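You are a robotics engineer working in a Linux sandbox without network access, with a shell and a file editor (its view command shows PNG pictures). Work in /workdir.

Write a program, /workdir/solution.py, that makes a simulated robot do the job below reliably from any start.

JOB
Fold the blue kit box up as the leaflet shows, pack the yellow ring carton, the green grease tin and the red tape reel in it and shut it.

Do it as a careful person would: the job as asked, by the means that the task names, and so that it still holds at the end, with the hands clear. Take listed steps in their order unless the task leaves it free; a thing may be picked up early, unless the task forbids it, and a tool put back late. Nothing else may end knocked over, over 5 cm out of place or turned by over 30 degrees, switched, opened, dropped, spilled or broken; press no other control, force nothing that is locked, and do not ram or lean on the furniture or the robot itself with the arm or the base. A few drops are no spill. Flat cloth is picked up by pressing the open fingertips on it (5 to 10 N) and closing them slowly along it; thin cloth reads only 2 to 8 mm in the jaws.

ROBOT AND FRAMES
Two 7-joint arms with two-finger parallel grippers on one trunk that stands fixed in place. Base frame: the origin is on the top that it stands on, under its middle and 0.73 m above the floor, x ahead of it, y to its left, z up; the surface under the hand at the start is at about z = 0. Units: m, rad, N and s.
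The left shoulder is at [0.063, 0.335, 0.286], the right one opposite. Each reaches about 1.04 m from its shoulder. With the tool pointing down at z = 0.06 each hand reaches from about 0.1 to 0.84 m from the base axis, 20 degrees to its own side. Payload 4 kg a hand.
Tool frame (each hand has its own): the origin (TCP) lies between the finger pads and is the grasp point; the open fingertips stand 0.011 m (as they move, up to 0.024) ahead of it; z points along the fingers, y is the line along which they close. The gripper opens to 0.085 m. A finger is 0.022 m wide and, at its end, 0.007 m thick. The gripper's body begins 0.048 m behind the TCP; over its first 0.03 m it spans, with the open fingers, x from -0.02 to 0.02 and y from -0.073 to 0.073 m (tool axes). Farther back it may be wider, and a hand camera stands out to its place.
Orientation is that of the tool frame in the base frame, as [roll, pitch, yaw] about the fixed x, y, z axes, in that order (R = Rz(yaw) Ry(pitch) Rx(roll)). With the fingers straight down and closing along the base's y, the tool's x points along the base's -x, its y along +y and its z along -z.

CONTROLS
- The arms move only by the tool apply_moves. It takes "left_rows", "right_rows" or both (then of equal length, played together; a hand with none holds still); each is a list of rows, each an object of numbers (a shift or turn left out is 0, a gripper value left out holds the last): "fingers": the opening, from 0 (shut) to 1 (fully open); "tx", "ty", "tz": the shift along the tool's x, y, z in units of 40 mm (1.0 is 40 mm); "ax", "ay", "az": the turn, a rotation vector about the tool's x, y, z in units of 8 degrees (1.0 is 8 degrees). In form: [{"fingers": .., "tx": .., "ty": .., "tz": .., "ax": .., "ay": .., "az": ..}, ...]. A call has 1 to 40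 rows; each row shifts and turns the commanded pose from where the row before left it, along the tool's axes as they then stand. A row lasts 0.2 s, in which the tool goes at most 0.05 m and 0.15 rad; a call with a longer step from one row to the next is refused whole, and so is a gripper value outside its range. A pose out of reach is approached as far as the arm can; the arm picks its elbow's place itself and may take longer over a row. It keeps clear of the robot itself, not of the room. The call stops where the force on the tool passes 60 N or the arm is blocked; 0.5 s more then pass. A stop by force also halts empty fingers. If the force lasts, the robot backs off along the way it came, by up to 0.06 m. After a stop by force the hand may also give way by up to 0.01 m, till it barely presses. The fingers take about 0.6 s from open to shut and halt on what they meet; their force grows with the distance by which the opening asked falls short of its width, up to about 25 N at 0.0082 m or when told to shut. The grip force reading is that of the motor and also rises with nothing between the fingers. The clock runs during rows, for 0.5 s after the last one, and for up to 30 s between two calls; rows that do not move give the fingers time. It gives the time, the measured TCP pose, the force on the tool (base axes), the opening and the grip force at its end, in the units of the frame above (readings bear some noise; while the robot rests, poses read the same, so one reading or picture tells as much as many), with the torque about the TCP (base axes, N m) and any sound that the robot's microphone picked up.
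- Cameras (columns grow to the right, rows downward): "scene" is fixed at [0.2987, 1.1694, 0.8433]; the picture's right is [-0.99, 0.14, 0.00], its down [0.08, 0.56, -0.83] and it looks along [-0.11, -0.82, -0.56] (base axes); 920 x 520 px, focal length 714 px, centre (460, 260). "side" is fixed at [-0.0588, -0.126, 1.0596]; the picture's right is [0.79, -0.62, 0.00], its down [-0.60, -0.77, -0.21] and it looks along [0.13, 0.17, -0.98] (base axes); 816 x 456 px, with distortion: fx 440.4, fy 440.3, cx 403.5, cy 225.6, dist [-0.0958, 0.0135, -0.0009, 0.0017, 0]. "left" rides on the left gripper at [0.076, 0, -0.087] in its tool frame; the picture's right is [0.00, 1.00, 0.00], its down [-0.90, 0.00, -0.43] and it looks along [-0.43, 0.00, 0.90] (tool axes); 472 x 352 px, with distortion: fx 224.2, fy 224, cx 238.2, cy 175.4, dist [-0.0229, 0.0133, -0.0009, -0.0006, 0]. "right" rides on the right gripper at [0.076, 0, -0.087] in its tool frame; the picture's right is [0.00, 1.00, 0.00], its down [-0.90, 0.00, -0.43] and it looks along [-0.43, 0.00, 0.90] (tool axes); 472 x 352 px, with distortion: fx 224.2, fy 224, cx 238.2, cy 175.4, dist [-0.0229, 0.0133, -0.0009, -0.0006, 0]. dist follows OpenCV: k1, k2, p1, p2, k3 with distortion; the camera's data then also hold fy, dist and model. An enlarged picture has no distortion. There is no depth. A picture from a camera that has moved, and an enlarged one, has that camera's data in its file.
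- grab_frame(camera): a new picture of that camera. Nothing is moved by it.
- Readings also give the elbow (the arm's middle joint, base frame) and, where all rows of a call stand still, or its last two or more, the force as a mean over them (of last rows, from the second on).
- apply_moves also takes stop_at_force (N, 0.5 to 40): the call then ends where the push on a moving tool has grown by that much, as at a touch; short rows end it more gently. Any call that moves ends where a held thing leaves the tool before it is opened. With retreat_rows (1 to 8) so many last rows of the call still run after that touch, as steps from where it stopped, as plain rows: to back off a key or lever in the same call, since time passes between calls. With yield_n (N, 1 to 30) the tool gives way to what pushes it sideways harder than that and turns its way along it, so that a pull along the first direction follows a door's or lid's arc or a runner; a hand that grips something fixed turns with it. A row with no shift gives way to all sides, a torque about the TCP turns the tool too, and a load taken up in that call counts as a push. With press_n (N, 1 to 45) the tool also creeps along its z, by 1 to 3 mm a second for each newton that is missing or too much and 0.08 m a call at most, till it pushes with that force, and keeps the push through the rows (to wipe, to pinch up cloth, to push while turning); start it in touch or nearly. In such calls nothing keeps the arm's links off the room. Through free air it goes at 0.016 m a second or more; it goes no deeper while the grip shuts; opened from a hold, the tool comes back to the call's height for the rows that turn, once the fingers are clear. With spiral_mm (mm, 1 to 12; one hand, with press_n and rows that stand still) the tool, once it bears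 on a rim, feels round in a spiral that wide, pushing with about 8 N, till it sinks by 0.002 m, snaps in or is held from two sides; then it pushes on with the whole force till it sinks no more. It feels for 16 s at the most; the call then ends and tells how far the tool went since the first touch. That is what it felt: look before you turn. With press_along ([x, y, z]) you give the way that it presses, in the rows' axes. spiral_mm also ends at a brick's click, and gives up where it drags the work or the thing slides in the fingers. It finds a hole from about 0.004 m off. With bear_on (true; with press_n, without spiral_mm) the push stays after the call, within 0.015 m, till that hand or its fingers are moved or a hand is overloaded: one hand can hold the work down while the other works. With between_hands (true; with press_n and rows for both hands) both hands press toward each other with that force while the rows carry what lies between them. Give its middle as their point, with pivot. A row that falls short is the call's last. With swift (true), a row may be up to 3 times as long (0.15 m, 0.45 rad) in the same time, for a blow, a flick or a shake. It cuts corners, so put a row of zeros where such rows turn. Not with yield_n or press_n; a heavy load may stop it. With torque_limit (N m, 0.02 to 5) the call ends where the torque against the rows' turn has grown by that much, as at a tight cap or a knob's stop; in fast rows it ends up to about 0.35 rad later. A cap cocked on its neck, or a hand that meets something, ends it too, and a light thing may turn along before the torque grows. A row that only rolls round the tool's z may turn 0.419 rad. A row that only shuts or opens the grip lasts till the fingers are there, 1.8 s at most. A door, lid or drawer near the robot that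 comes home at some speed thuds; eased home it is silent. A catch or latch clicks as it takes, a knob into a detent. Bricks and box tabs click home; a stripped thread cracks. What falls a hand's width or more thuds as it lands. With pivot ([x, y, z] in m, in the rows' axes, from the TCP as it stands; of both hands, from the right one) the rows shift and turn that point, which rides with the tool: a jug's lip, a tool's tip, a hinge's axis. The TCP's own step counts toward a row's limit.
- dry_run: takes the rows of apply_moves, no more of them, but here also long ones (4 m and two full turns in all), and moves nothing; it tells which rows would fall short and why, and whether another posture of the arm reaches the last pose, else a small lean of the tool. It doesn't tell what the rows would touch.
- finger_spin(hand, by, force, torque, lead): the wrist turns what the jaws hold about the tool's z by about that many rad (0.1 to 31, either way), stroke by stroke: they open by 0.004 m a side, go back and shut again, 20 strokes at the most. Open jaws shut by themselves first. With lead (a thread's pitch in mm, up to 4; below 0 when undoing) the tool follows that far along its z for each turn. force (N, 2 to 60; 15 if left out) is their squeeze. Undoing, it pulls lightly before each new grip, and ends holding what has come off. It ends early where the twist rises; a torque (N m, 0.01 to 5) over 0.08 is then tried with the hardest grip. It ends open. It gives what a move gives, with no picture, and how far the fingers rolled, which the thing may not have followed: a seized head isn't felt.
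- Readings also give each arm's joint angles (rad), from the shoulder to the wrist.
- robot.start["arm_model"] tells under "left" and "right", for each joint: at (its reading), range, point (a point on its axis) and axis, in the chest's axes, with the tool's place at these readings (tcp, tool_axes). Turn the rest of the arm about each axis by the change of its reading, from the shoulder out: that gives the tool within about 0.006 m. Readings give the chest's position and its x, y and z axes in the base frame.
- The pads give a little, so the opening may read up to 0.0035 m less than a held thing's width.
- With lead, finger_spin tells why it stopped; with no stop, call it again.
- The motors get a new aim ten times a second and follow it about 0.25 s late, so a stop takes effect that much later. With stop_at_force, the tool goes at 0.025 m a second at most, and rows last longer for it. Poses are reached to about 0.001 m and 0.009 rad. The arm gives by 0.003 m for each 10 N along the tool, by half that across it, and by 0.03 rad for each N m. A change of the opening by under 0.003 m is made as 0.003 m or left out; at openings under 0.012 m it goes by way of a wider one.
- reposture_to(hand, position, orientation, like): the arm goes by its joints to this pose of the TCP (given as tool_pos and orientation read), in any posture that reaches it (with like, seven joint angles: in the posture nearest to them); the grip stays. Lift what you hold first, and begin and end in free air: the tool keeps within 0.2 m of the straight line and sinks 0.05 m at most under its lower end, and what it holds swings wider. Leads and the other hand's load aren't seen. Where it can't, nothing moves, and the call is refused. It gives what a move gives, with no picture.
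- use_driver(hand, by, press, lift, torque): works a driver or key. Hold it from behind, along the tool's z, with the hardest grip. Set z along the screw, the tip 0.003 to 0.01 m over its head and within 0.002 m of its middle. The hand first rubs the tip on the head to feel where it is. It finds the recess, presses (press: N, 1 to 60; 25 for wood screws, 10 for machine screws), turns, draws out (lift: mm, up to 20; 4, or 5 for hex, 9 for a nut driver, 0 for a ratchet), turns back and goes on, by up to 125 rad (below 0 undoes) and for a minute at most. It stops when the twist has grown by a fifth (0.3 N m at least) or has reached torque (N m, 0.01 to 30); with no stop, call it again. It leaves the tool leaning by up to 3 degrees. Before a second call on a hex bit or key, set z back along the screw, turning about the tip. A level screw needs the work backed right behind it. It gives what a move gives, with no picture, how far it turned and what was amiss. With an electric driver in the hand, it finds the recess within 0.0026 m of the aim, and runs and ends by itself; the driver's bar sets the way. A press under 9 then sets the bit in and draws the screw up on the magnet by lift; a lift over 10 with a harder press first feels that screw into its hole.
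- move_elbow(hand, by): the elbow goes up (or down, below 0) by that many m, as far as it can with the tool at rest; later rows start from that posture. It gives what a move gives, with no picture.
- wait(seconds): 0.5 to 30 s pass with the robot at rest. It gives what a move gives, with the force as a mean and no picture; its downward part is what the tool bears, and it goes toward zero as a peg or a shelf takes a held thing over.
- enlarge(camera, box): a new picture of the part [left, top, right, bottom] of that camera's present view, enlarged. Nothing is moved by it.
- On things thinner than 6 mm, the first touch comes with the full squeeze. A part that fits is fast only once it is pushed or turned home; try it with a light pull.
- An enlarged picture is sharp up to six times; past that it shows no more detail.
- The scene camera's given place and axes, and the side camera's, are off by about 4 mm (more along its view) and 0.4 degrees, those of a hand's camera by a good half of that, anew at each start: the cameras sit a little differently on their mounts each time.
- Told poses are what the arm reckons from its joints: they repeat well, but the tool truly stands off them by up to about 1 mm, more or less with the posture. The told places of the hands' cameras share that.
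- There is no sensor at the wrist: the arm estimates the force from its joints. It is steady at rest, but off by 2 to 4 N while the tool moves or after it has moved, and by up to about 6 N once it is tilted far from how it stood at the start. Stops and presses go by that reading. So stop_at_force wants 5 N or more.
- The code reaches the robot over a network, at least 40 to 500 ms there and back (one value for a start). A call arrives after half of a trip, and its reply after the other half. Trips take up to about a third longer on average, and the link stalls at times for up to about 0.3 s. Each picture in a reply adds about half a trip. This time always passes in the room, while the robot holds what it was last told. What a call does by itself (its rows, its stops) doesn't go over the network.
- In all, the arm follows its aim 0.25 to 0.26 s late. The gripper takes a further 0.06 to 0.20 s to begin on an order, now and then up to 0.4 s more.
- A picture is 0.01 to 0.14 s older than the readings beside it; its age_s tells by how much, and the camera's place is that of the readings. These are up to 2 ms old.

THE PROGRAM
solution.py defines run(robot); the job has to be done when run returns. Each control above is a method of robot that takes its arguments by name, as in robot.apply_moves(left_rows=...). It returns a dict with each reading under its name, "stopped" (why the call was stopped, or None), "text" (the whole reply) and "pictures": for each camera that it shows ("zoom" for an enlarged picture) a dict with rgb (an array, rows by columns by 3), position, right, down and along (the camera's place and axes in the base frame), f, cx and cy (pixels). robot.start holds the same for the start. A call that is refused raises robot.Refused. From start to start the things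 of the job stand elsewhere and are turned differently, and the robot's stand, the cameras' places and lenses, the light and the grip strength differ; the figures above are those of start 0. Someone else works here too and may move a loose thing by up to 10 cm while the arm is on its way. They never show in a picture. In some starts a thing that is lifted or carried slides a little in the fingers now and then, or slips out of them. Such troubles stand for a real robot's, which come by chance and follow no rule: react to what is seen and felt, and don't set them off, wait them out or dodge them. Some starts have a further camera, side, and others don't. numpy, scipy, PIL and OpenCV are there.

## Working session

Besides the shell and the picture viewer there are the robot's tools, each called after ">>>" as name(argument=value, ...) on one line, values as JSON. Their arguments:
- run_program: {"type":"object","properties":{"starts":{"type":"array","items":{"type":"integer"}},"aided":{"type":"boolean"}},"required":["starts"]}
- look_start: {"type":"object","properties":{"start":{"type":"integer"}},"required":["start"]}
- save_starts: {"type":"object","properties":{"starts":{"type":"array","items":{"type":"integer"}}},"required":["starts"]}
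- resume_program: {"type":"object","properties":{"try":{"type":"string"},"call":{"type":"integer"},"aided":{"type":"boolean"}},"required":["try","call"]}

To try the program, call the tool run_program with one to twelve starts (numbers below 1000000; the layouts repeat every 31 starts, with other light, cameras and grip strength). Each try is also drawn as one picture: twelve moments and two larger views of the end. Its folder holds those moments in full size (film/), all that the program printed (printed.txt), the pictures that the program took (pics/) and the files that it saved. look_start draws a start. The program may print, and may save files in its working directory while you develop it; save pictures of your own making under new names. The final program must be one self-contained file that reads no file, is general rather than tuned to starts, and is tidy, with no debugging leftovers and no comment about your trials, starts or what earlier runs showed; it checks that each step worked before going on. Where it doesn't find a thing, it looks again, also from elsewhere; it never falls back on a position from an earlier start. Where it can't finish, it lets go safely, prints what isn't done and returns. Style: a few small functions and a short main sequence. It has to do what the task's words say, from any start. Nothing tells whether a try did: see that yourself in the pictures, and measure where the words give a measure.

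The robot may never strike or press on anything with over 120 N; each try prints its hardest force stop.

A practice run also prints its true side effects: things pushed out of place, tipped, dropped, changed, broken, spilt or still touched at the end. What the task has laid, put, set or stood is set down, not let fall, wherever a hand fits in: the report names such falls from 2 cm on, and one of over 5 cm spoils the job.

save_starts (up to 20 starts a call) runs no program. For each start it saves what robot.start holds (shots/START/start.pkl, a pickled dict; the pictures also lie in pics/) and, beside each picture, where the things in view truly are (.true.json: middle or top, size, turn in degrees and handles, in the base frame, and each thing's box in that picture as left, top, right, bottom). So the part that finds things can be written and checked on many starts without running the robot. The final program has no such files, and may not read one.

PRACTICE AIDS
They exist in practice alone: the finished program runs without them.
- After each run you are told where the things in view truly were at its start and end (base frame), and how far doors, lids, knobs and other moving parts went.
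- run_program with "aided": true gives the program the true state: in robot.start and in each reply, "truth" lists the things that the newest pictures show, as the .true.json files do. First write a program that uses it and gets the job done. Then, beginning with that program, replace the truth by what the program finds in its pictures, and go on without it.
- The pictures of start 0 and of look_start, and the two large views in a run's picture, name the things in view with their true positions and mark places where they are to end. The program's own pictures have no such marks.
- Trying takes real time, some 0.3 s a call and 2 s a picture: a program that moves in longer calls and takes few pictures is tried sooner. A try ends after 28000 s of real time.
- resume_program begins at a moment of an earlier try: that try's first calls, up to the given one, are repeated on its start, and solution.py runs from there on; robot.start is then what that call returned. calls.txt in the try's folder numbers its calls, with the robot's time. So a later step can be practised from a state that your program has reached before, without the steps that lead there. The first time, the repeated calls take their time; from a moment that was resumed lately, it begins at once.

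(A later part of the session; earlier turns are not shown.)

```bash
cd /workdir; cat src/c_motion.py
```

```text
# ---------------------------------------------------------------- moving the arms

FAST, ROW_TIME = 45, 0.2
Step = namedtuple("Step", "poses widths speed")


def blend(a, b, share):
    """The pose that lies this share of the way from a to b."""
    pose = shift(*(a[:3, 3] + share * (b[:3, 3] - a[:3, 3])))
    twist = Rotation.from_matrix(a[:3, :3].T @ b[:3, :3]).as_rotvec()
    pose[:3, :3] = a[:3, :3] @ Rotation.from_rotvec(share * twist).as_matrix()
    return pose


def apart(a, b):
    """Distance and angle between two poses."""
    return length(a[:3, 3] - b[:3, 3]), np.degrees(Rotation.from_matrix(a[:3, :3].T @ b[:3, :3]).magnitude())


class Arms:
    """The robot's two arms, with the poses and openings that they were last told."""

    def __init__(self, robot):
        self.robot, self.readings, self.clicks = robot, robot.start, 0
        self.pose = {side: self.measured(side) for side in HANDS}
        self.width = {side: min(self.opening(side), OPEN) for side in HANDS}

    def reading(self, side, name):
        return np.array(self.readings[f"{HANDS[side]}_{name}"])

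    def opening(self, side):
        return 1000 * float(self.reading(side, "opening"))

    def measured(self, side):
        pose = shift(*1000 * self.reading(side, "tool_pos"))
        pose[:3, :3] = Rotation.from_euler("xyz", self.reading(side, "orientation")).as_matrix()
        return pose

    def balls(self, side):
        tool = self.measured(side)[None]
        middles, radii = arm_balls(tool, self.opening(side), side, joints(tool, side))
        return middles[0], radii

    def rows_for(self, steps):
        """The steps cut up into rows short enough for their speed."""
        rows, poses, widths = [], self.pose, self.width
        for step in steps:
            ahead, wider = {**poses, **step.poses}, {**widths, **step.widths}
            spans = np.array([apart(poses[side], ahead[side]) for side in HANDS]) / (step.speed, 8)
            count = max(1, int(np.ceil(spans.max() - 1e-6)))
            rows += [Step({side: blend(poses[side], ahead[side], share) for side in HANDS},
                          {side: widths[side] + share * (wider[side] - widths[side]) for side in HANDS},
                          step.speed) for share in np.arange(1, count + 1) / count]
            poses, widths = ahead, wider
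        return rows

    def order(self, row, side):
        move = inverse(self.pose[side]) @ row.poses[side]
        twist = np.degrees(Rotation.from_matrix(move[:3, :3]).as_rotvec())
        order = dict(zip(("tx", "ty", "tz", "ax", "ay", "az"), np.r_[move[:3, 3] / 40, twist / 8].tolist()))
        order["fingers"] = float(np.clip(row.widths[side] / OPEN, 0, 1))
        self.pose[side], self.width[side] = row.poses[side], row.widths[side]
        return order

    def play(self, steps, carrying=False):
        """Go through the steps. Card that leaves the fingers counts only while carrying."""
        self.pose, self.width = dict(self.pose), dict(self.width)
        rows = self.rows_for(steps)
        while rows:
            orders = {name + "_rows": [self.order(row, side) for row in rows[:40]]
                      for side, name in HANDS.items()}
            self.readings = self.robot.apply_moves(**orders)
            self.clicks += "".join(re.findall(r"heard: .*", self.readings["text"])).count("click")
            stopped = self.readings["stopped"]
            if not stopped:
                rows = rows[40:]
                continue
            self.pose = {side: self.measured(side) for side in HANDS}
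            row = re.search(r"row (\d+)", stopped)
            if carrying or "left the tool" not in stopped:
                self.width = {side: self.opening(side) if self.width[side] > 12 else self.width[side]
                              for side in HANDS}
                raise Trouble(stopped)
            rows = self.rows_for(rows[int(row.group(1)) if row else 40:])

    def raise_elbow(self, side, pose):
        """Take up this pose, close to the present one, with the elbow straight up."""
        azimuth, stoop, bend, twist, nod, roll = np.radians(joints(pose, side)).tolist()
        try:
            self.readings = self.robot.reposture_to(
                hand=HANDS[side], position=(pose[:3, 3] / 1000).tolist(),
                orientation=Rotation.from_matrix(pose[:3, :3]).as_euler("xyz").tolist(),
                like=[-side * azimuth, stoop, 0.0, bend, side * twist, nod, side * roll])
            self.pose[side] = pose
        except self.robot.Refused:
            self.readings = self.robot.move_elbow(hand=HANDS[side], by=0.2)

    def settle(self):
        """In free air: make up for rows that fell short and for an elbow that has wandered."""
        for side in HANDS:
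            goal = self.pose[side]
            distance, angle = apart(goal, self.measured(side))
            if distance > 4 or angle > 2:
                self.readings = self.robot.wait(seconds=0.5)
                self.pose[side] = self.measured(side)
                self.play([Step({side: goal}, {}, FAST)])
            if length(1000 * self.reading(side, "elbow") - elbow_place(joints(goal, side), side)) > 45:
                self.raise_elbow(side, goal)

    def cruise(self, steps, carrying):
        """Go a long way through free air, in pieces, since the elbows wander as the arms move."""
        for piece in np.array_split(np.arange(len(steps)), len(steps) // 11 + 1):
            self.play([steps[i] for i in piece], carrying)
            self.settle()

    def get_ready(self):
        self.play([Step({side: shift(z=max(0, 320 - pose[2, 3])) @ pose
                         for side, pose in self.pose.items()}, {}, FAST)])
        for side in HANDS:
            angles = joints(self.pose[side], side)
            angles[5] = np.clip(side * np.degrees(self.reading(side, "joint angles")[6]), -130, 130)
            self.raise_elbow(side, tool_pose(angles, side))


# ---------------------------------------------------------------- what the robot knows

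class World:
    """The arms, the room, the box (x, y, yaw and hinge angles) and the items, as last seen."""

    def __init__(self, robot):
        self.robot, self.arms = robot, Arms(robot)
        self.mounts = {camera: shift() for camera in robot.start["pictures"]}
        self.fixed_cameras = [camera for camera in self.mounts if camera not in HANDS.values()]
        self.box = np.r_[250.0, 0, 0, np.zeros(len(HINGES))]
        self.items, self.packed, self.tries = {}, [], Counter()
        self.room, self.worker, self.held, self.idle_force = None, LEFT, None, None

    @property
    def frame(self):
        return place(*self.box[:3])

    @property
    def angles(self):
        return dict(zip(HINGES, self.box[3:]))

    def expect(self, angles, frame=None):
        spot = self.box[:3] if frame is None else spot_of(frame)
        self.box = np.r_[spot, list({**self.angles, **angles}.values())]

    def put(self, name, pose):
        self.items[name] = spot_of(inverse(self.frame) @ pose if name in self.packed else pose)

    def item_pose(self, name):
        """An item's pose in the room. Packed items are kept in the box's frame."""
        pose = place(*self.items[name][:3])
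        return self.frame @ shift(z=CARD) @ pose if name in self.packed else pose

    def picture(self, camera, reply=None):
        reply = reply or self.robot.grab_frame(camera=camera)
        balls = tuple(map(np.concatenate, zip(*map(self.arms.balls, HANDS))))
        return Picture(camera, reply["pictures"][camera], self.mounts[camera], balls)

    def pictures(self, cameras=HANDS.values()):
        return [self.picture(camera) for camera in cameras]


# ---------------------------------------------------------------- planning

WORKER, HELPER = 1, -1
HOVER, NEAR, COMFORT, FREE_WAY = 75, 9, 15, None
Leg = namedtuple("Leg", "role blocks poses width speed pause", defaults=[ROW_TIME])
Job = namedtuple("Job", "name ranges legs taste held card", defaults=[None, None])
Job.__doc__ = """Work for one or both hands, with the ranges of what is free to choose about it.

legs(p) lists the moves in the box's frame, each with the blocks that it has to clear, and
between them the checks to make. taste(p) is the cost of straying from the easiest way, held
names an item that is moved, and card holds points through which the card swings."""
ELBOW_PLAY = np.r_[np.zeros(HAND_BALLS + 2), 10, 20, 30, 45, 35, 25, 15]


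def room_slack(world, tool, side, angles, balls):
    """What the joints, the room and the table top leave to spare."""
    middles, radii = balls
    return [joint_slack(tool, side, angles), (world.room.gap(middles) - radii - ELBOW_PLAY).min(-1) - 10,
            (middles[..., FINGER_BALLS:, 2] - radii[FINGER_BALLS:]).min(-1) - 10]


def tracks(legs):
    """For each role its poses, openings and blocks, and which of them holds at each moment."""
    legs = [leg for leg in legs if isinstance(leg, Leg)]
    roles = np.concatenate([[leg.role] * leg.poses.shape[1] for leg in legs])
    count = max(len(leg.poses) for leg in legs)
    result = {}
    for role in sorted(set(roles), reverse=True):
        own = [leg for leg in legs if leg.role == role]
        result[role] = SimpleNamespace(
            poses=np.concatenate([np.broadcast_to(leg.poses, (count, *leg.poses.shape[1:])) for leg in own], 1),
            widths=np.concatenate([np.broadcast_to(leg.width, leg.poses.shape[1]) for leg in own]),
            blocks=[leg.blocks for leg in own for _ in range(leg.poses.shape[1])],
            at=np.maximum(np.cumsum(roles == role) - 1, 0))
    return result


def key_moments(legs, count=9):
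    """A few moments that lie far apart and so stand for the whole job."""
    ends = np.hstack([apply(track.poses[0, track.at], np.array([(0, 0, 20), (0, 0, -200)])).reshape(-1, 6)
                      for track in tracks(legs).values()])
    moments = [0]
    for _ in range(count - 1):
        moments.append(length(ends[:, None] - ends[moments]).min(1).argmax())
    return sorted(set(moments))


def job_slack(world, job, p, moments=slice(None)):
    """What each candidate leaves to spare: in general, round each loose item, and its way there."""
    slack, way, balls = [], 0, []
    loose = {name: 999 for name in world.items if name not in world.packed and name != job.held}
    for role, track in tracks(job.legs(p)).items():
        side = p.side * role
        own, back = np.unique(track.at[moments], return_inverse=True)
        tool = p.frame @ track.poses[:, own]
        angles = joints(tool, side)
        middles, radii = arm_balls(tool, track.widths[own], side, angles)
        hand = middles[..., :HAND_BALLS, :], radii[:HAND_BALLS]
        in_box = apply(inverse(p.frame), hand[0])
        slack += [spare.min(-1) for spare in room_slack(world, tool, side, angles, (middles, radii))]
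        slack += [200 - np.ptp(angles[..., 5], axis=-1),
                  2 * np.min([gap_to_blocks(in_box[:, i], hand[1], track.blocks[k])
                              for i, k in enumerate(own)], 0) - 2]
        for name in loose:
            gap = gap_to_blocks(*hand, [item_block(name, world.item_pose(name))]).min(-1)
            loose[name] = np.minimum(loose[name], gap - 6)
        now = np.where(side > 0, *(joints(world.arms.pose[s], s) for s in HANDS))
        way = way + abs(angles[:, 0] - now).max(-1)
        balls.append((middles[:, back], radii))
    if len(balls) == 2:
        slack.append(gap_between(*balls).min(-1) - 4)
    if job.card is not None:
        card = apply(p.frame[:, 0], job.card)
        slack.append(world.room.gap(card).min(-1) - 6 + 0 * way)
        for name in loose:
            loose[name] = np.minimum(loose[name], gap_to_blocks(card, 0, [item_block(name, world.item_pose(name))]) - 3)
    return slack, loose, way


def box_way(world, p, shares):
    """Frames of the box on its way from where it is to the place in p."""
    x, y, yaw = world.box[:3]
    bow = 4 * shares * (1 - shares)
    return place(x + shares * p.dx + bow * p.bow_x, y + shares * p.dy + bow * p.bow_y, yaw + shares * p.dyaw)


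def way_slack(world, p):
    """What the box leaves to spare on its way: in general, and round each loose item."""
    outline = box_points(world.angles, 60)
    points = apply(box_way(world, p, np.linspace(0, 1, 7)), outline)
    slack = []
    for gap in (world.room.floor_gap(points).min(-1) - 5,
                world.room.gap(points[..., outline[:, 2] > 8, :]).min(-1, initial=99) - 10):
        slack += [gap[:, -1], (gap - np.minimum(gap[:, :1] - 20, 0)).min(-1) + 5]
    loose = {}
    for name in set(world.items) - set(world.packed):
        gap = gap_to_blocks(points * (1, 1, 0), 0, [item_block(name, world.item_pose(name))]) - 20
        loose[name] = (gap[:, 1:] - np.minimum(gap[:, :1], 0)).min(-1) + 3
    return slack, loose


def judge(world, job, p, moments=slice(None)):
    """Cost and least slack of each candidate, and the slack round each loose item."""
    moving = hasattr(p, "dx")
    p.frame = box_way(world, p, 1.0) if moving else world.frame[None, None]
    slack, loose, way = job_slack(world, job, p, moments)
    cost = np.ravel(job.taste(p)) + 0.012 * way
    if moving:
        more, swept = way_slack(world, p)
        slack += more
        loose = {name: np.minimum(gap, loose.get(name, 999)) for name, gap in swept.items()}
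        cost = cost + np.ravel(0.01 * np.hypot(p.dx, p.dy) + 0.03 * abs(p.dyaw)
                               + 0.03 * np.hypot(p.bow_x, p.bow_y))
    slack = np.array(slack)
    cost = cost + (4 * np.maximum(-slack, 0) + 0.3 * np.maximum(COMFORT - slack, 0)).sum(0)
    for gap in loose.values():
        cost = cost + 20 * (gap < 0) + 0.3 * np.clip(10 - gap, 0, 60)
    return cost, slack.min(0), loose


def plan(world, job, moving=False, effort=1):
    """The best way to do a job, where the box is or at a better place; None if there is none."""
    ranges = {"side": [LEFT, RIGHT], **job.ranges}
    if moving:
        ranges.update(dx=(-300, 300), dy=(-350, 350), dyaw=(-70, 70), bow_x=(-80, 80), bow_y=(-80, 80))
    typical = one(SimpleNamespace(**{name: max(values) for name, values in ranges.items()}))
    typical.frame = world.frame
    moments = key_moments(job.legs(typical))
    best, cost = search(lambda p: judge(world, job, p, moments)[0], ranges,
                        islands=16 * effort, rounds=18 + 6 * effort)
    choice = one(best)
    _, slack, loose = judge(world, job, choice)
    choice.cost, choice.slack = cost, slack[0]
    choice.in_the_way = [name for name, gap in loose.items() if gap < 0]
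    return choice if choice.slack > -2 else None


def route(world, goals, widths):
    """Steps that take the hands to their goals clear of everything; None if none are found."""
    arms = world.arms
    ends = {side: (joints(arms.pose[side], side), joints(goals.get(side, arms.pose[side]), side))
            for side in HANDS}
    blocks = [Block(block.into @ inverse(world.frame), *block[1:]) for block in standing(world.angles)]
    blocks += [item_block(name, world.item_pose(name)) for name in world.items if name != world.held]
    blocks.append(Block(shift(), np.array([2000, 2000, CARD]), 0))
    reach = {"pace": (-1, 1), **{f"{name} {bow} {joint}": (-size, size) for name in HANDS.values()
                                 for bow in (1, 2) for joint, size in enumerate((50, 40, 40, 30, 40, 60))}}

    def way(p, side, shares):
        start, end = ends[side]
        bows = [np.stack([getattr(p, f"{HANDS[side]} {bow} {j}") for j in range(6)], -1) for bow in (1, 2)]
        s, paced = shares[:, None], (shares + side * p.pace * shares * (1 - shares))[..., None]
        return start + paced * (end - start) + 6.75 * s * (1 - s) * ((1 - s) * bows[0] + s * bows[1])

    def shortfall(p, shares):
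        slack, balls = [], []
        for side in HANDS:
            angles = way(p, side, shares)
            tool = tool_pose(angles, side)
            balls.append(arm_balls(tool, max(arms.width[side], widths.get(side, 0)), side, angles))
            load = 22 * (bool(world.held) and side == world.worker) * (np.arange(HAND_BALLS) < 4)
            slack += room_slack(world, tool, side, angles, balls[-1])
            slack[-3] = slack[-3] + 20
            slack.append(gap_to_blocks(balls[-1][0][..., :HAND_BALLS, :], balls[-1][1][:HAND_BALLS] + load, blocks))
        slack = np.array(slack + [gap_between(*balls)])
        wanted = np.minimum(slack[..., :1] + 100 * shares, slack[..., -1:] + 100 * (1 - shares))
        least = np.minimum(np.minimum(slack[..., :1], slack[..., -1:]) - 3, 8)
        return np.maximum(np.minimum(wanted, 22) - slack, 0).max(-1).sum(0), (least - slack).max((0, 2))

    def cost(p):
        uneasy, short = shortfall(p, np.linspace(0, 1, 17))
        return uneasy + 5 * np.maximum(short, 0) + 0.03 * sum(abs(v[:, 0]) for v in vars(p).values())

    straight = dict.fromkeys(reach, 0.0)
    choice = one(SimpleNamespace(**straight))
    for effort in (4, 8, 16, None):
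        if cost(choice)[0] < 3 or effort != 4 and shortfall(choice, np.linspace(0, 1, 60))[1][0] <= 1:
            break
        if not effort:
            return None
        choice = one(search(cost, reach, effort, rounds=14 + effort, size=32, guess=straight)[0])
    fine = np.linspace(0, 1, 121)
    poses = {side: tool_pose(way(choice, side, fine)[0], side) for side in HANDS}
    rows = np.cumsum([0] + [1e-6 + max(np.max(np.divide(apart(*poses[side][i:i + 2]), (FAST - 4, 7.2)))
                                       for side in HANDS) for i in range(len(fine) - 1)])
    shares = np.interp(np.linspace(0, rows[-1], int(rows[-1]) + 2)[1:], rows, fine)
    poses = {side: tool_pose(way(choice, side, shares)[0], side) for side in HANDS}
    return [Step({side: poses[side][i] for side in HANDS}, widths, FAST) for i in range(len(shares))]


def travel(world, goals, widths):
    """Go to the goals, if need be by way of places where the hands are high and well apart."""
    goals = {**world.arms.pose, **goals}
    for _ in range(4):
        steps = route(world, goals, widths)
        if steps:
            return world.arms.cruise(steps, bool(world.held))
        job = view_job(world, lambda tools: sum(0.1 * tool[:, 2, 3] + 0.05 * np.minimum(side * tool[:, 1, 3], 330)
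                                                + 20 * -tool[:, 2, 2] for side, tool in tools.items()))
        choice = plan(world, job)
        steps = choice and route(world, starts(world, job, choice)[0], {})
        world.arms.cruise(steps or [], bool(world.held))
    raise Trouble("no free way for the arms")


def free_hand(p, role):
    """A hand anywhere above the table, by the values of FREE_HAND."""
    x, y, z, yaw, lean, sway = (getattr(p, f"{name}{role}") for name in FREE_HAND)
    return inverse(p.frame) @ shift(x, y, z) @ turn(Z, yaw) @ aim(0, lean, sway)


FREE_HAND = {"x": (-100, 750), "y": (-750, 750), "z": (90, 380), "yaw": (-200, 200),
             "lean": (-45, 30), "sway": (-25, 25)}


def free_ranges(*roles):
    return {f"{name}{role}": span for role in roles for name, span in FREE_HAND.items()}


def in_view(tool, points, reach):
    """How well, from 0 to 1, the hand's camera sees each point above its fingers."""
    x, y, z = np.moveaxis(apply(inverse(tool @ HAND_CAMERA), points), -1, 0)
    outside = np.max([abs(x) - 0.9 * z, y - 0.2 * z, -y - 0.68 * z, length(np.stack([x, y, z], -1)) - reach], 0)
    return 1 / (1 + np.maximum(outside, 0) / 40)


def view_job(world, worth):
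    """Both hands go where their cameras see most; worth rates their poses in the room."""
    blocks = [Block(into, half + 25, 0) for into, half, _ in standing(world.angles)]
    return Job("look round", {"side": [LEFT], **free_ranges(WORKER, HELPER)},
               lambda p: [Leg(role, blocks, free_hand(p, role), OPEN, FAST) for role in (WORKER, HELPER)],
               lambda p: -worth({role: (p.frame @ free_hand(p, role))[:, 0] for role in (LEFT, RIGHT)}))


def starts(world, job, choice):
    """The poses and openings with which the hands begin a job."""
    hands = {int(choice.side[0, 0]) * role: track for role, track in tracks(job.legs(choice)).items()}
    return ({side: world.frame @ track.poses[0, 0] for side, track in hands.items()},
            {side: track.widths[0] for side, track in hands.items()})


def look_from(world, worth):
    job = view_job(world, worth)
    choice = plan(world, job)
    if choice:
        travel(world, *starts(world, job, choice))
    return world.pictures()


def survey(world):
    """Map the table, find the blank and the items, and learn how the hand cameras really sit."""
    seen = [world.picture(camera, world.robot.start) for camera in world.mounts]
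    world.box = rough_place(seen, world.box, 550, 200)
    world.arms.get_ready()
    cells = grid((-250, -850), (800, 850), 45).reshape(-1, 3)
    cells = cells[length(cells - world.frame[:3, 3]) < 600]
    yaws = {side: [] for side in HANDS}
    for round_ in range(4):
        for name in ITEMS:
            for sighting in sightings(seen, name)[:1]:
                world.items[name] = sighting[:3]
        world.room = Room(seen, world.frame, world.items.values())
        if round_ == 3:
            break
        outline = apply(world.frame, box_points(world.angles, 90))
        cells = cells[(world.room.floor_gap(cells) < 0) & world.room.on_table(cells)]

        def worth(tools):
            value = 0.5 * np.max([in_view(tool, cells, 750) for tool in tools.values()], 0).sum(-1)
            for side, tool in tools.items():
                turned = [cos(bearing(tool[:, 0, 0], tool[:, 1, 0]) - yaw) for yaw in yaws[side]]
                value += 40 * in_view(tool, outline, 450 - 40 * round_).mean(-1) - 12 * sum(turned)
            return value + 0.1 * np.minimum(tools[LEFT][:, 1, 3] - tools[RIGHT][:, 1, 3], 300)

        seen += look_from(world, worth) + world.pictures(world.fixed_cameras if round_ != 1 else [])
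        for side, tool in world.arms.pose.items():
            yaws[side].append(bearing(tool[0, 0], tool[1, 0]))
            cells = cells[in_view(tool, cells, 750) < 1]
        world.box = rough_place(seen[-4:], world.box, 130, 30)
    close = [picture for picture in seen if picture.camera in HANDS.values()]
    doubt = np.r_[20, 20, 5, np.full(len(HINGES), 0.01)]
    world.box, mounts = fit_borders(close, world.box, doubt, list(HANDS.values()))
    world.mounts.update(mounts)
```

```bash
cd /workdir; cat src/d_jobs.py
```

```text
# ---------------------------------------------------------------- folding

OUTER, INNER = 1, -1
SIDES = ["left side", "right side"]
EARS = [name for name in HINGES if name.endswith("ear")]
WINGS = [name for name in HINGES if name.endswith("wing")]
ROLLED = ["front wall", "wall top", "inner wall"]
LID_LENGTH, WALL_LENGTH = 153.1, 39


def carried_by(names):
    """These panels and all that hang on them."""
    children = [name for name in HINGES if PANELS[name].parent in names]
    return [*names, *carried_by(children)] if children else list(names)


def swept(world, *states):
    """Blocks for the box as it is, and as it will be with its hinges in each of these states."""
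    blocks = standing(world.angles)
    for state in states:
        blocks += standing({**world.angles, **state}, set(PANELS) - set(carried_by(state)))
    return blocks


def swing_points(world, name, angles):
    """Points through which a panel and all on it pass, off the table, at these angles of its hinge."""
    points = np.vstack([box_points({**world.angles, name: angle}, 40, carried_by([name])) for angle in angles])
    return points[points[:, 2] > 5]


def pointing(p, name):
    """A hand's direction by its yaw, its lean toward its camera and its sway across that."""
    return turn(Z, getattr(p, name + "_yaw")) @ aim(0, getattr(p, name + "_lean"), getattr(p, name + "_sway"))


def pointing_ranges(name, lean, sway):
    return {name + "_yaw": (-200, 200), name + "_lean": (-lean, lean), name + "_sway": (-sway, sway)}


def shut_fingers(x, y, z, direction):
    """The pose with the shut fingertips over x and y, and their lowest corner at z."""
    rise = PAD_HALF_WIDTH * abs(direction[..., 2, 0]) + PAD_THICKNESS * abs(direction[..., 2, 1])
    return shift(x, y, z + rise) @ direction @ shift(z=-tip(0))


def stroke(p, hinge, blocks, speed, points, width, tilt, pad=OUTER, pause=ROW_TIME, inward=0, sink=0, roll=None, twist=0):
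    """The worker straddles a hinge, and the end of one pad's face follows (outward, up) points."""
    x, z, width, tilt = np.broadcast_arrays(*np.transpose(points), width, tilt)
    roll = p.roll if roll is None else roll
    poses = (place(*hinge) @ shift(x - inward + PAD_HALF_WIDTH * abs(sin(twist)), p.along,
                                   z - sink + PAD_HALF_WIDTH * abs(sin(roll)))
             @ turn(Z, twist) @ aim(90 * p.camera, tilt, roll) @ shift(0, -pad * p.camera * width / 2, -tip(width)))
    return Leg(WORKER, blocks, poses, width, speed, pause)


def stroke_ranges(along, roll):
    return {"camera": [-1, 1], "along": (-along, along), "roll": (-roll, roll)}


PEEL_RANGES = {"rock": [-1, 1], "squeeze": [6], "sink": [1.8]}
PEEL = SimpleNamespace(force=14, rock=11, lead=9, trail=5, ramp=13, hold=32)


def peel(p, hinge, blocks, size, radius, width):
    """Get a pad under the edge of a flat panel, and bend the panel up a little.

    One corner of the pad lifts the edge by friction while the pad rocks onto its other corner,
    which is then turned in below the edge."""
    go = partial(stroke, p, hinge, blocks, width=width, tilt=4.5, roll=0, twist=-PEEL.lead * p.rock)
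    a = np.arange(10, 36, 5)
    return [go(FAST, [(size + NEAR, HOVER)]), go(30, [(size + NEAR, NEAR)]), partial(catch_edge, hinge=hinge, choice=p),
            go(5, np.c_[size - np.array([0, 0.5, 1, 1.5, 2]), (0.5, 1, 2, 3, 3)], inward=p.squeeze, sink=p.sink,
               roll=PEEL.rock * p.rock * np.array([0.35, 0.7, 1, 1, 1]),
               twist=p.rock * np.array([-PEEL.lead] * 3 + [-1, PEEL.trail])),
            go(5, np.c_[size - radius * (1 - cos(a)) - 3, radius * sin(a) - 2.5], inward=p.squeeze, sink=p.sink,
               tilt=np.interp(a, (5, 15), (6, PEEL.ramp)), twist=PEEL.trail * p.rock * np.interp(a, (20, 35), (1, 0)),
               roll=p.roll + (PEEL.rock * p.rock - p.roll) * np.interp(a, (15, 35), (1, 0))),
            partial(edge_is_held, hinge=hinge)]


def in_line(p, hinge):
    """The cost of pushing out of line with the hand that holds, and of a rolled hand."""
    offset = (p.hold_y - hinge[1]) * cos(hinge[2]) - (p.hold_x - hinge[0]) * sin(hinge[2]) - p.along
    return (offset / 12) ** 2 + (p.roll / 7) ** 2 + (p.along / 40) ** 2


def held_down(name, spot, force, blocks, card, ranges, work, taste, outcome):
    """A job for the worker, during which the helper presses the card down within spot."""
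    def legs(p):
        def helper(z, speed):
            return Leg(HELPER, blocks, shut_fingers(p.hold_x, p.hold_y, z, pointing(p, "hold")), 0, speed)

        hover, *rest = work(p)
        return [helper(HOVER, FAST), hover, partial(still_there, frame=p.frame), helper(NEAR, 30),
                partial(bear_down, role=HELPER, force=force), *rest, helper(10, 8), helper(HOVER, FAST),
                partial(observe, expected=outcome)]

    return Job(name, {"hold_x": spot[0], "hold_y": spot[1], **pointing_ranges("hold", 30, 18), **ranges},
               legs, lambda p: taste(p) + (p.hold_lean / 25) ** 2 + (p.hold_sway / 11) ** 2, card=card)


def flap_job(world, name):
    """Fold a side, a wing or the lid's flap. Card springs back, so it is bent well over."""
    hinge, angle, failures = PANELS[name].hinge, world.angles[name], world.tries[f"fold the {name}"]
    size, along, spot = ((39, 45, ((-45, 45), (-65, 65))) if name in SIDES else
                         (30.5, 25, ((-40, 40), (150, 255))) if name in WINGS else
                         (30.4, 35, ((-55, 55), (165, 245))))
    eared = any(world.angles[ear] > 30 for ear in carried_by([name])[1:])
    top = 93 if name == "lid flap" else 99 if eared else 170
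    creep = 3 + 2 * failures if top > 100 else 1
    blocks = standing(world.angles, but=carried_by([name]))

    def work(p):
        go = partial(stroke, p, hinge, blocks, width=45, tilt=5)
        if angle < 15:
            legs, a = peel(p, hinge, blocks, size, size, 45), np.arange(45, 91, 15)
        else:
            a = np.linspace(np.clip(angle - 25, 15, 60), 90, 6)
            x, z = size * cos(a[0]) + 9, max(0, size * sin(a[0]) - 9)
            legs = [go(FAST, [(x, HOVER)]), go(25, [(x, z + 10)]), go(8, [(x, z)])]
        legs.append(go(8, np.c_[size * cos(a) - 2, np.maximum(size * sin(a) - 10, 0)],
                       inward=0.7 * p.squeeze * np.interp(a, (45, 90), (1, 0))))
        a, radius = np.linspace(90, top, 2 + (top - 90) // 10), size - 9
        arc = np.c_[radius * cos(a) - 2 * sin(a), 1.5 + radius * sin(a) + 2 * cos(a)]
        widths = np.interp(a, (97, 132), (45, 22))
        return legs + [go(6, arc[1:], width=widths[1:]), partial(note_give, choice=p),
                       go(6, arc[-1:], width=widths[-1], sink=p.sink, pause=creep),
                       go(15, [*arc[-2::-2], (14, radius), (14, 45)], width=widths[-1]),
                       go(FAST, [(14, HOVER)], width=widths[-1])]

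    return held_down(f"fold the {name}", spot, PEEL.hold,
                     swept(world, {name: 90}, {name: (90 + top) / 2}, {name: top}),
                     swing_points(world, name, np.arange(max(angle, 12), 91, 25)),
                     {**stroke_ranges(along, 18), **PEEL_RANGES}, work, partial(in_line, hinge=hinge),
                     {name: 51 if name == "lid flap" else 88,
                      **{ear: world.angles[ear] if eared else -15 for ear in carried_by([name])[1:]}})


def ear_job(world, name):
    """Shut fingers sweep an ear round into the box, then set its side upright again."""
    side = PANELS[name].parent
    sx, sy = np.sign(PANELS[name].hinge[:2])
    blocks = standing(world.angles, but=[name, side])

    def work(p):
        direction = pointing(p, "push")

        def against(speed, x, y, z, nx, ny, gap):
            """The fingers stand this gap off upright card that faces (nx, ny) at x and y."""
            across = [direction[..., 0, i] * nx + direction[..., 1, i] * ny for i in (X, Y, Z)]
            reach = (CARD / 2 + gap + PAD_HALF_WIDTH * abs(across[X]) + 10 * abs(across[Y])
                     + np.maximum(across[Z], 0) * np.maximum(WALL_LENGTH - z, 0))
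            poses = shift(x + reach * nx, y + reach * ny, z) @ direction @ shift(z=-tip(0))
            return Leg(WORKER, blocks, poses, 0, speed)

        def ear(speed, a, z=10, gap=0):
            a = np.array(a)
            return against(speed, sx * (82 - 34 * sin(a)), sy * (78.3 + 34 * cos(a)), np.array(z),
                           sx * cos(a), sy * sin(a), gap)

        def wall(speed, z, gap):
            return against(speed, sx * 81.5, sy * 50, np.array(z), sx, 0, np.array(gap))

        return [ear(FAST, -60, HOVER, 14), ear(FAST, -60, gap=14), ear(12, range(-60, 91, 15)),
                ear(12, np.linspace(100, 168, 7))._replace(pause=2), ear(15, 168, (10, 45, 58), 12),
                wall(FAST, (58, 28), 18), wall(8, 28, -4.5)._replace(pause=1), wall(15, 28, 14), wall(FAST, HOVER, 14)]

    def taste(p):
        return (p.push_lean / 10) ** 2 + (p.push_sway / 8) ** 2 + (np.hypot(p.hold_x, p.hold_y) / 60) ** 2

    return held_down(f"fold the {name}", ((-55, 55), (-75, 75)), 24, swept(world, {name: 90}, {name: 140}),
                     swing_points(world, name, (30, 60)), pointing_ranges("push", 20, 15), work, taste, {name: 86, side: 88})


def front_job(world):
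    """Raise the front wall, roll it over the ears and pinch it until its tabs click home."""
    hinge = PANELS["front wall"].hinge
    blocks = standing(world.angles, but=ROLLED + EARS)
    wall, top, inner = (world.angles[name] for name in ROLLED)

    def work(p):
        outside = partial(stroke, p, hinge, blocks, width=60, tilt=4)
        inside = partial(outside, pad=INNER)
        curl = [*peel(p, hinge, blocks, 82, 43, 60),
                outside(8, [(68, 26), (62, 34), (52.5, 44), (42, 53)], inward=p.squeeze * np.array([0.5, 0.3, 0.1, 0])),
                outside(10, [(25, 63), (7, 68), (-10, 67), (-25, 63)], width=(60, 50, 40, 30)),
                outside(8, [(-30, 58), (-32, 50), (-33, 42)], width=30, pause=1),
                outside(20, [(-22, 60), (0, 72), (30, 70), (56, 64)], width=(30, 40, 55, 60), pause=0),
                outside(25, [(56, 92)])]
        tip_in = [inside(FAST, [(58, 92), (58, 56)], width=0),
                  inside(10, [(32, 58), (11, 61), (-5, 60), (-15, 54), (-21, 46), (-22, 41.5)], width=0,
                         tilt=(4, 4, 0, -5, -10, -12)),
                  partial(note_give, choice=p),
                  inside(6, [(-22, 41.5)] * 5 + [(-24, 41.5), (-28, 41)], width=(0, 0, 8, 16, 26, 34, 38),
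                         tilt=[-12] * 6 + [0], sink=p.sink)]
        a = np.linspace(np.clip(wall - 15, 10, 45), 90, 7)
        arc = np.c_[WALL_LENGTH * cos(a) - 1, np.maximum(WALL_LENGTH * sin(a) - 9, 0)]
        straddle = [outside(FAST, [(arc[0, 0] + 16, 92)]), outside(25, [arc[0] + (16, 10)]),
                    outside(8, [arc[0] + (16, 0), *arc]), outside(6, [(-1, 37)] * 4, width=(60, 50, 40, 30), tilt=17)]
        legs = straddle if top + inner > 82 else tip_in if wall + top + inner > 60 else curl + tip_in
        legs += [inside(4, [(x, z)], width=width, tilt=tilt, sink=share * p.sink) for x, z, width, tilt, share in (
            (-30, 39, 35, 8, 1), (-30, 36, 33, 8, 1), (-29, 29, 31, 4, 0.7), (-25, 24, 26, 2, 0.4),
            (-27, 15, 28, 0, 0), (-26, 8, 27, 0, 0), (-20, 9, 21, 0, 0), (-15, 12, 16, 0, 0))]
        legs += [inside(4, [(-8, z)] * 2, width=9, tilt=tilt)._replace(width=0)
                 for z, tilt in ((12, 0), (9, 8), (7, -8), (6, 4), (6, -8), (6, 4), (6, -8), (9, 0))]
        inside = partial(inside, tilt=0)
        return legs + [inside(6, [(-15, 15)] * 2, width=22), inside(30, [(-15, 62)], width=22),
                       inside(8, [(-6, 62), (-6, WALL_HEIGHT + NEAR - CARD)], width=0),
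                       partial(bear_down, role=WORKER, force=30), inside(20, [(-6, HOVER + 15)], width=0)]

    return held_down("fold the front wall", ((-55, 55), (-10, 70)), 30, standing(world.angles),
                     swing_points(world, "front wall", (8, 25, 50)), {**stroke_ranges(10, 15), **PEEL_RANGES}, work,
                     partial(in_line, hinge=hinge), dict.fromkeys(ROLLED, 90))


def lift_job(world):
    """Swing the lid up by its flap, so that it stays off the table for a finger to get behind it."""
    hinge = PANELS["back wall"].hinge
    blocks = standing(world.angles, but=carried_by(["back wall"]))

    def work(p):
        def swing(speed, a, tilt, width, out=0, back=0):
            a, radius = np.array(a), LID_LENGTH + WALL_LENGTH
            poses = (place(*hinge) @ shift(radius * cos(a) + out, p.along, CARD / 2 + radius * sin(a))
                     @ aim(90 * p.camera, -np.array(tilt), p.roll) @ shift(z=-32 - np.array(back)))
            return Leg(WORKER, blocks, poses, width, speed)

        up = np.arange(5, 86, 5)
        return [swing(FAST, 0, 0, 50, 10, HOVER - 10), swing(FAST, 0, 0, 50, 10, 20), swing(8, 0, 0, 50, 10),
                swing(8, [0] * 4, 0, np.array([35, 20, 3, 0]), np.array([7, 4, 0, 0])), swing(8, 0, 0, 0),
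                swing(25, up, up / 4, 0), swing(35, (75, 60, 45, 30), 21, 0), swing(8, (30, 30), 21, 50),
                swing(FAST, 30, 21, 50, back=60)]

    return held_down("raise the lid", ((-50, 50), (-50, 30)), 22,
                     swept(world, {"back wall": 45}, {"back wall": 85, "lid flap": 30}),
                     swing_points(world, "back wall", (3, 15, 30, 50, 70, 85)), stroke_ranges(35, 15), work, lambda p: 0.3 * in_line(p, hinge) + (p.roll / 10) ** 2,
                     {"back wall": 30, "lid": 0})


def close_job(world):
    """The worker tips the lid over from behind; the helper steadies the box and tucks the flap in."""
    hinge = PANELS["back wall"].hinge
    wall, lid, flap = (world.angles[name] for name in ("back wall", "lid", "lid flap"))
    now, tipped = standing(world.angles), standing({**world.angles, "back wall": 90, "lid": 50})

    def way(angle):
        return np.stack([cos(angle), sin(angle)], -1)

    def legs(p):
        def edge(role, speed, points, lean, blocks=()):
            """The shut fingertips' edge that faces the lid follows (backward, up) points."""
            along, roll, flip = (getattr(p, f"{name}{role}") for name in ("along", "roll", "flip"))
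            x, z = np.transpose(points)
            poses = (place(*hinge) @ shift(x, along, z) @ aim(90 - 90 * role, role * np.array(lean), roll)
                     @ shift(PAD_HALF_WIDTH) @ turn(Z, flip) @ shift(z=-tip(0)))
            return Leg(role, blocks, poses, 0, speed)

        def behind_lid(walls, lids, lean=25, gap=0):
            slope = np.add(walls, lids)
            corner = (0, CARD / 2) + WALL_LENGTH * way(walls) + 154.5 * way(slope) + CARD / 2 * way(slope - 90)
            return corner - 20 * way(np.maximum(slope, 90 - lean)) + gap * way(-lean)

        def on_flap(slopes, bends, radius=22, gap=0):
            slopes = np.minimum(slopes, max(180 - wall - lid, 12))
            ahead = 180 - slopes + np.maximum(bends, flap)
            return ((3, 40.3) + LID_LENGTH * way(180 - slopes) + radius * way(ahead)
                    + (CARD / 2 + gap) * way(ahead - 90))

        def on_front(depth):
            return (-157.4, 45.4) + depth * way(-65)

        push, steady = partial(edge, WORKER), partial(edge, HELPER)
        start, walls = behind_lid(wall, lid, gap=35), np.linspace(wall, 90, 13)
        bent = max(lid, 10)
        lids = np.interp(np.arange(13), (0, 5), (lid, bent))
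        if wall + lid < 150:
            tip_over = [
                steady(FAST, [on_front(-50)], 25, now), push(FAST, [start + (0, 70)], 25, now),
                partial(still_there, frame=p.frame),
                steady(FAST, [on_front(-8)], 25), steady(4, [on_front(5)], 25),
                push(FAST, [start], 25), push(8, [behind_lid(wall, lid, gap=-2)], 25),
                push(20, behind_lid(walls[:6], lids[:6], gap=-2), 25),
                push(20, behind_lid(walls[6:], lids[6:]), 25),
                push(20, behind_lid(90, np.linspace(bent, max(bent, 50), 9)), 25),
                steady(5, [on_front(-5)], 25), steady(FAST, [on_front(-35) - (30, 0)], 25, tipped),
                push(15, behind_lid(90, np.linspace(max(bent, 53), 62, 4), 28), 28),
                steady(FAST, [on_flap(28, 51, 60) + (0, 40), on_flap(28, 51, gap=15)], 28),
                steady(6, on_flap((28, 25, 22), 52), 28),
                push(FAST, [behind_lid(90, 62, 28) + 30 * way(62), (15, 100), (15, 25)], (28, 15, 15)),
                push(6, [(3, 25)], 15)]
        else:
            tip_over = [steady(FAST, [on_flap(28, 0, gap=20) + (-10, 50)], 28, now), push(FAST, [(20, 100)], 15, now),
                        partial(still_there, frame=p.frame), push(FAST, [(15, 25)], 15), push(6, [(3, 25)], 15),
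                        steady(FAST, [on_flap(28, 0, gap=15)], 28), steady(6, on_flap((28, 25, 22), 52), 28)]
        return [*tip_over,
                steady(5, on_flap([20] + [18] * 7, (54, 58, 68, 78, 88, 98, 108, 117)), (24, 20, *[18] * 6)),
                steady(5, on_flap((15, 12, 9.5), (114, 111, 108)), (17, 16, 15)),
                steady(5, [on_flap(9.5, 108) + (-20, 4)], 15),
                steady(FAST, [on_flap(9.5, 108) + (-20, 40), (-116, 90)], (15, 10)),
                *[leg for z in (60, 54, 48, 42.5) for leg in (steady(6, [(-116, z)], 10), gently)],
                steady(6, [(-116, 62)], 10),
                push(FAST, [(20, 25), (30, 110)], 15), steady(FAST, [(-140, 130)], 10),
                partial(observe, expected={"back wall": 88, "lid": 90, "lid flap": 90})]

    def taste(p):
        return sum((getattr(p, f"along{role}") / 20) ** 2 + (getattr(p, f"roll{role}") / 9) ** 2
                   for role in (WORKER, HELPER))

    return Job("shut the lid", {f"{name}{role}": span for role in (WORKER, HELPER) for name, span in (
        ("along", (-35, 35)), ("roll", (-20, 20)), ("flip", [0, 180]))}, legs, taste,
               card=swing_points(world, "back wall", (wall, 60, 90)))


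# ---------------------------------------------------------------- moving the box and the items

SLOTS = {"ring carton": (0, 39), "grease tin": (-32, -22), "tape reel": (32, -22)}


def watching(p, points):
    """The cost of an idle helper that does not have these points of the box's frame in view."""
    return 4 * (1 - in_view(free_hand(p, HELPER)[:, 0], points, 420).mean(-1, keepdims=True))


def carry_job(world, target):
    """Slide the box along the way to the target, as far as the arm goes.

    It is pinched by a raised side, or, while it lies flat, dragged by both fingertips."""
    raised = [np.sign(PANELS[name].hinge[0]) for name in SIDES if 70 < world.angles[name] < 105]
    frames = inverse(world.frame) @ box_way(world, target, np.linspace(0, 1, 4))[0]
    blocks = standing(world.angles)
    passing = [Block(into @ inverse(frame), half + 20, 0) for into, half, _ in blocks for frame in frames]
    wide, shut, high = (28, 0, 0) if raised else (70, 70, 6)

    def legs(p):
        if raised:
            slope = np.where(p.wall < 0, *(world.angles[name] for name in SIDES))
            grip = (place(81.5 * p.wall, 0, 90 - 90 * p.wall) @ shift(15 * cos(slope), p.along, 16)
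                    @ aim(90 * p.camera, 90 - slope, p.roll) @ shift(z=-tip(0)))
        else:
            grip = (place(p.x, p.y, p.yaw) @ shift(z=PAD_HALF_WIDTH * abs(sin(p.roll)) - 1) @ aim(0, p.roll)
                    @ shift(z=-tip(wide)))
        way = inverse(p.frame) @ box_way(world, target, p.share * np.linspace(0, 1, 13))
        near, above = shift(z=high) @ grip, shift(z=HOVER - 16 * bool(raised)) @ grip
        return [Leg(HELPER, passing, free_hand(p, HELPER), OPEN, FAST), Leg(WORKER, blocks, above, wide, FAST),
                partial(still_there, frame=p.frame), Leg(WORKER, (), near, wide, 25),
                Leg(WORKER, (), grip.repeat(3, 1), shut, 4), Leg(WORKER, (), way[:, 1:] @ grip, shut, 20),
                Leg(WORKER, (), (way[:, -1:] @ near).repeat(2, 1), wide, 25),
                Leg(WORKER, (), way[:, -1:] @ above, wide, FAST), partial(observe, moved_to=(p.frame @ way)[0, -1])]

    def taste(p):
        arrival = (inverse(p.frame) @ box_way(world, target, p.share))[:, 0]
        off_middle = p.along if raised else np.hypot(p.x, p.y - 40) / 2
        return (25 * (1 - p.share) + (p.roll / 10) ** 2 + (off_middle / 35) ** 2
                + watching(p, apply(arrival, box_points(world.angles, 200)[::6])))

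    ranges = ({"wall": raised, **stroke_ranges(45, 20)} if raised else
              {"x": (-30, 30), "y": (-40, 220), "yaw": (-200, 200), "roll": (-25, 25)})
    return Job("move the box", {"share": (0.25, 1), **ranges, **free_ranges(HELPER)}, legs, taste)


def item_job(world, name, title, ranges, goal, taste, packing):
    """Pick an item up and set it down at goal(p), a pose in the box's frame."""
    item = ITEMS[name]
    blocks = standing(world.angles) + [item_block(other, inverse(world.frame) @ world.item_pose(other))
                                       for other in world.packed]
    distant = [Block(into, half + 20, rounding) for into, half, rounding in blocks]
    wide, firm, loose = min(item.width + 30, OPEN), item.width - 7, item.width + 7
    in_hand = world.held and {"side": [world.worker],
                              "lean": [-np.degrees(np.arcsin(world.arms.pose[world.worker][2, 0]))]}

    def legs(p):
        grip = (shift(z=4 + PAD_HALF_WIDTH * abs(sin(p.lean))) @ turn(Z, p.grip_yaw) @ aim(0, p.lean)
                @ shift(z=-tip(item.width)))
        source, target = inverse(p.frame) @ world.item_pose(name), goal(p)

        def at(pose, heights, width, speed):
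            return Leg(WORKER, blocks, pose @ shift(z=np.array(heights)) @ grip, width, speed)

        pick = [at(source, HOVER, wide, FAST), partial(item_still_there, name=name), at(source, 22, wide, FAST),
                at(source, 0, wide, 10), at(source, (0, 0, 0), firm, 10), partial(take_hold, name=name),
                at(source, (10, HOVER), firm, 25)]
        return [Leg(HELPER, distant, free_hand(p, HELPER), OPEN, FAST), *([] if in_hand else pick),
                at(target, HOVER, firm, FREE_WAY),
                partial(still_there, frame=p.frame), at(target, 12, firm, 20), at(target, -0.5, firm, 4),
                partial(put_down, name=name, pose=target[0, 0], packing=packing),
                at(target, (-0.5, -0.5), loose, 4), at(target, (20, HOVER), loose, 20),
                partial(item_in_place, name=name)]

    turning = (-200, 200) if item.round else [0, 180]
    return Job(title, {"grip_yaw": turning, "put_yaw": turning, "lean": (-35, 35), **ranges, **free_ranges(HELPER),
                       **(in_hand or {})},
               legs, lambda p: taste(p) + (p.lean / 15) ** 2 + watching(p, lifted(INSIDE, CARD)), name)


def pack_job(world, name):
    others = [item_block(other, place(*world.items[other][:3])) for other in world.packed]
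    slot = np.array(SLOTS[name])

    def goal(p):
        return shift(z=CARD) @ place(p.x, p.y, p.put_yaw)

    def taste(p):
        rim = apply(goal(p), item_rim(name))
        spare = np.minimum(np.minimum(rim[..., :2] - INSIDE[0], INSIDE[1] - rim[..., :2]).min((-1, -2)),
                           gap_to_blocks(rim, 0, others) - 6)
        return 3 * np.maximum(-spare, 0) + (np.hypot(p.x - slot[0], p.y - slot[1]) / 5) ** 2 / (1 + 9 * len(others))

    return item_job(world, name, f"pack the {name}", {"x": (-45, 45), "y": (-40, 45)}, goal, taste, True)


def aside_job(world, name, frames):
    """Put an item down on bare table, well away from the box at each of these frames."""
    outline = apply(frames, box_points(world.angles, 60)).reshape(-1, 3)[:, :2]
    others = np.array([world.item_pose(other)[:2, 3] for other in world.items if other != name])

    def taste(p):
        spot = np.c_[p.x, p.y]
        near_box, near_item = (length(spot[:, None] - points).min(1) for points in (outline, others))
        spare = np.min([world.room.floor_gap(lifted(spot, 0)) - 50, world.room.gap(lifted(spot, 60)) - 60,
                        near_box - 70, near_item - 90], 0)
        return (2 * np.maximum(-spare, 0) + 0.1 * np.maximum(130 - near_box, 0)
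                + 0.01 * length(spot - frames[-1, :2, 3]))[:, None]

    return item_job(world, name, f"set the {name} aside", {"x": (-100, 750), "y": (-750, 750)},
                    lambda p: inverse(p.frame) @ place(p.x, p.y, p.put_yaw), taste, False)
```

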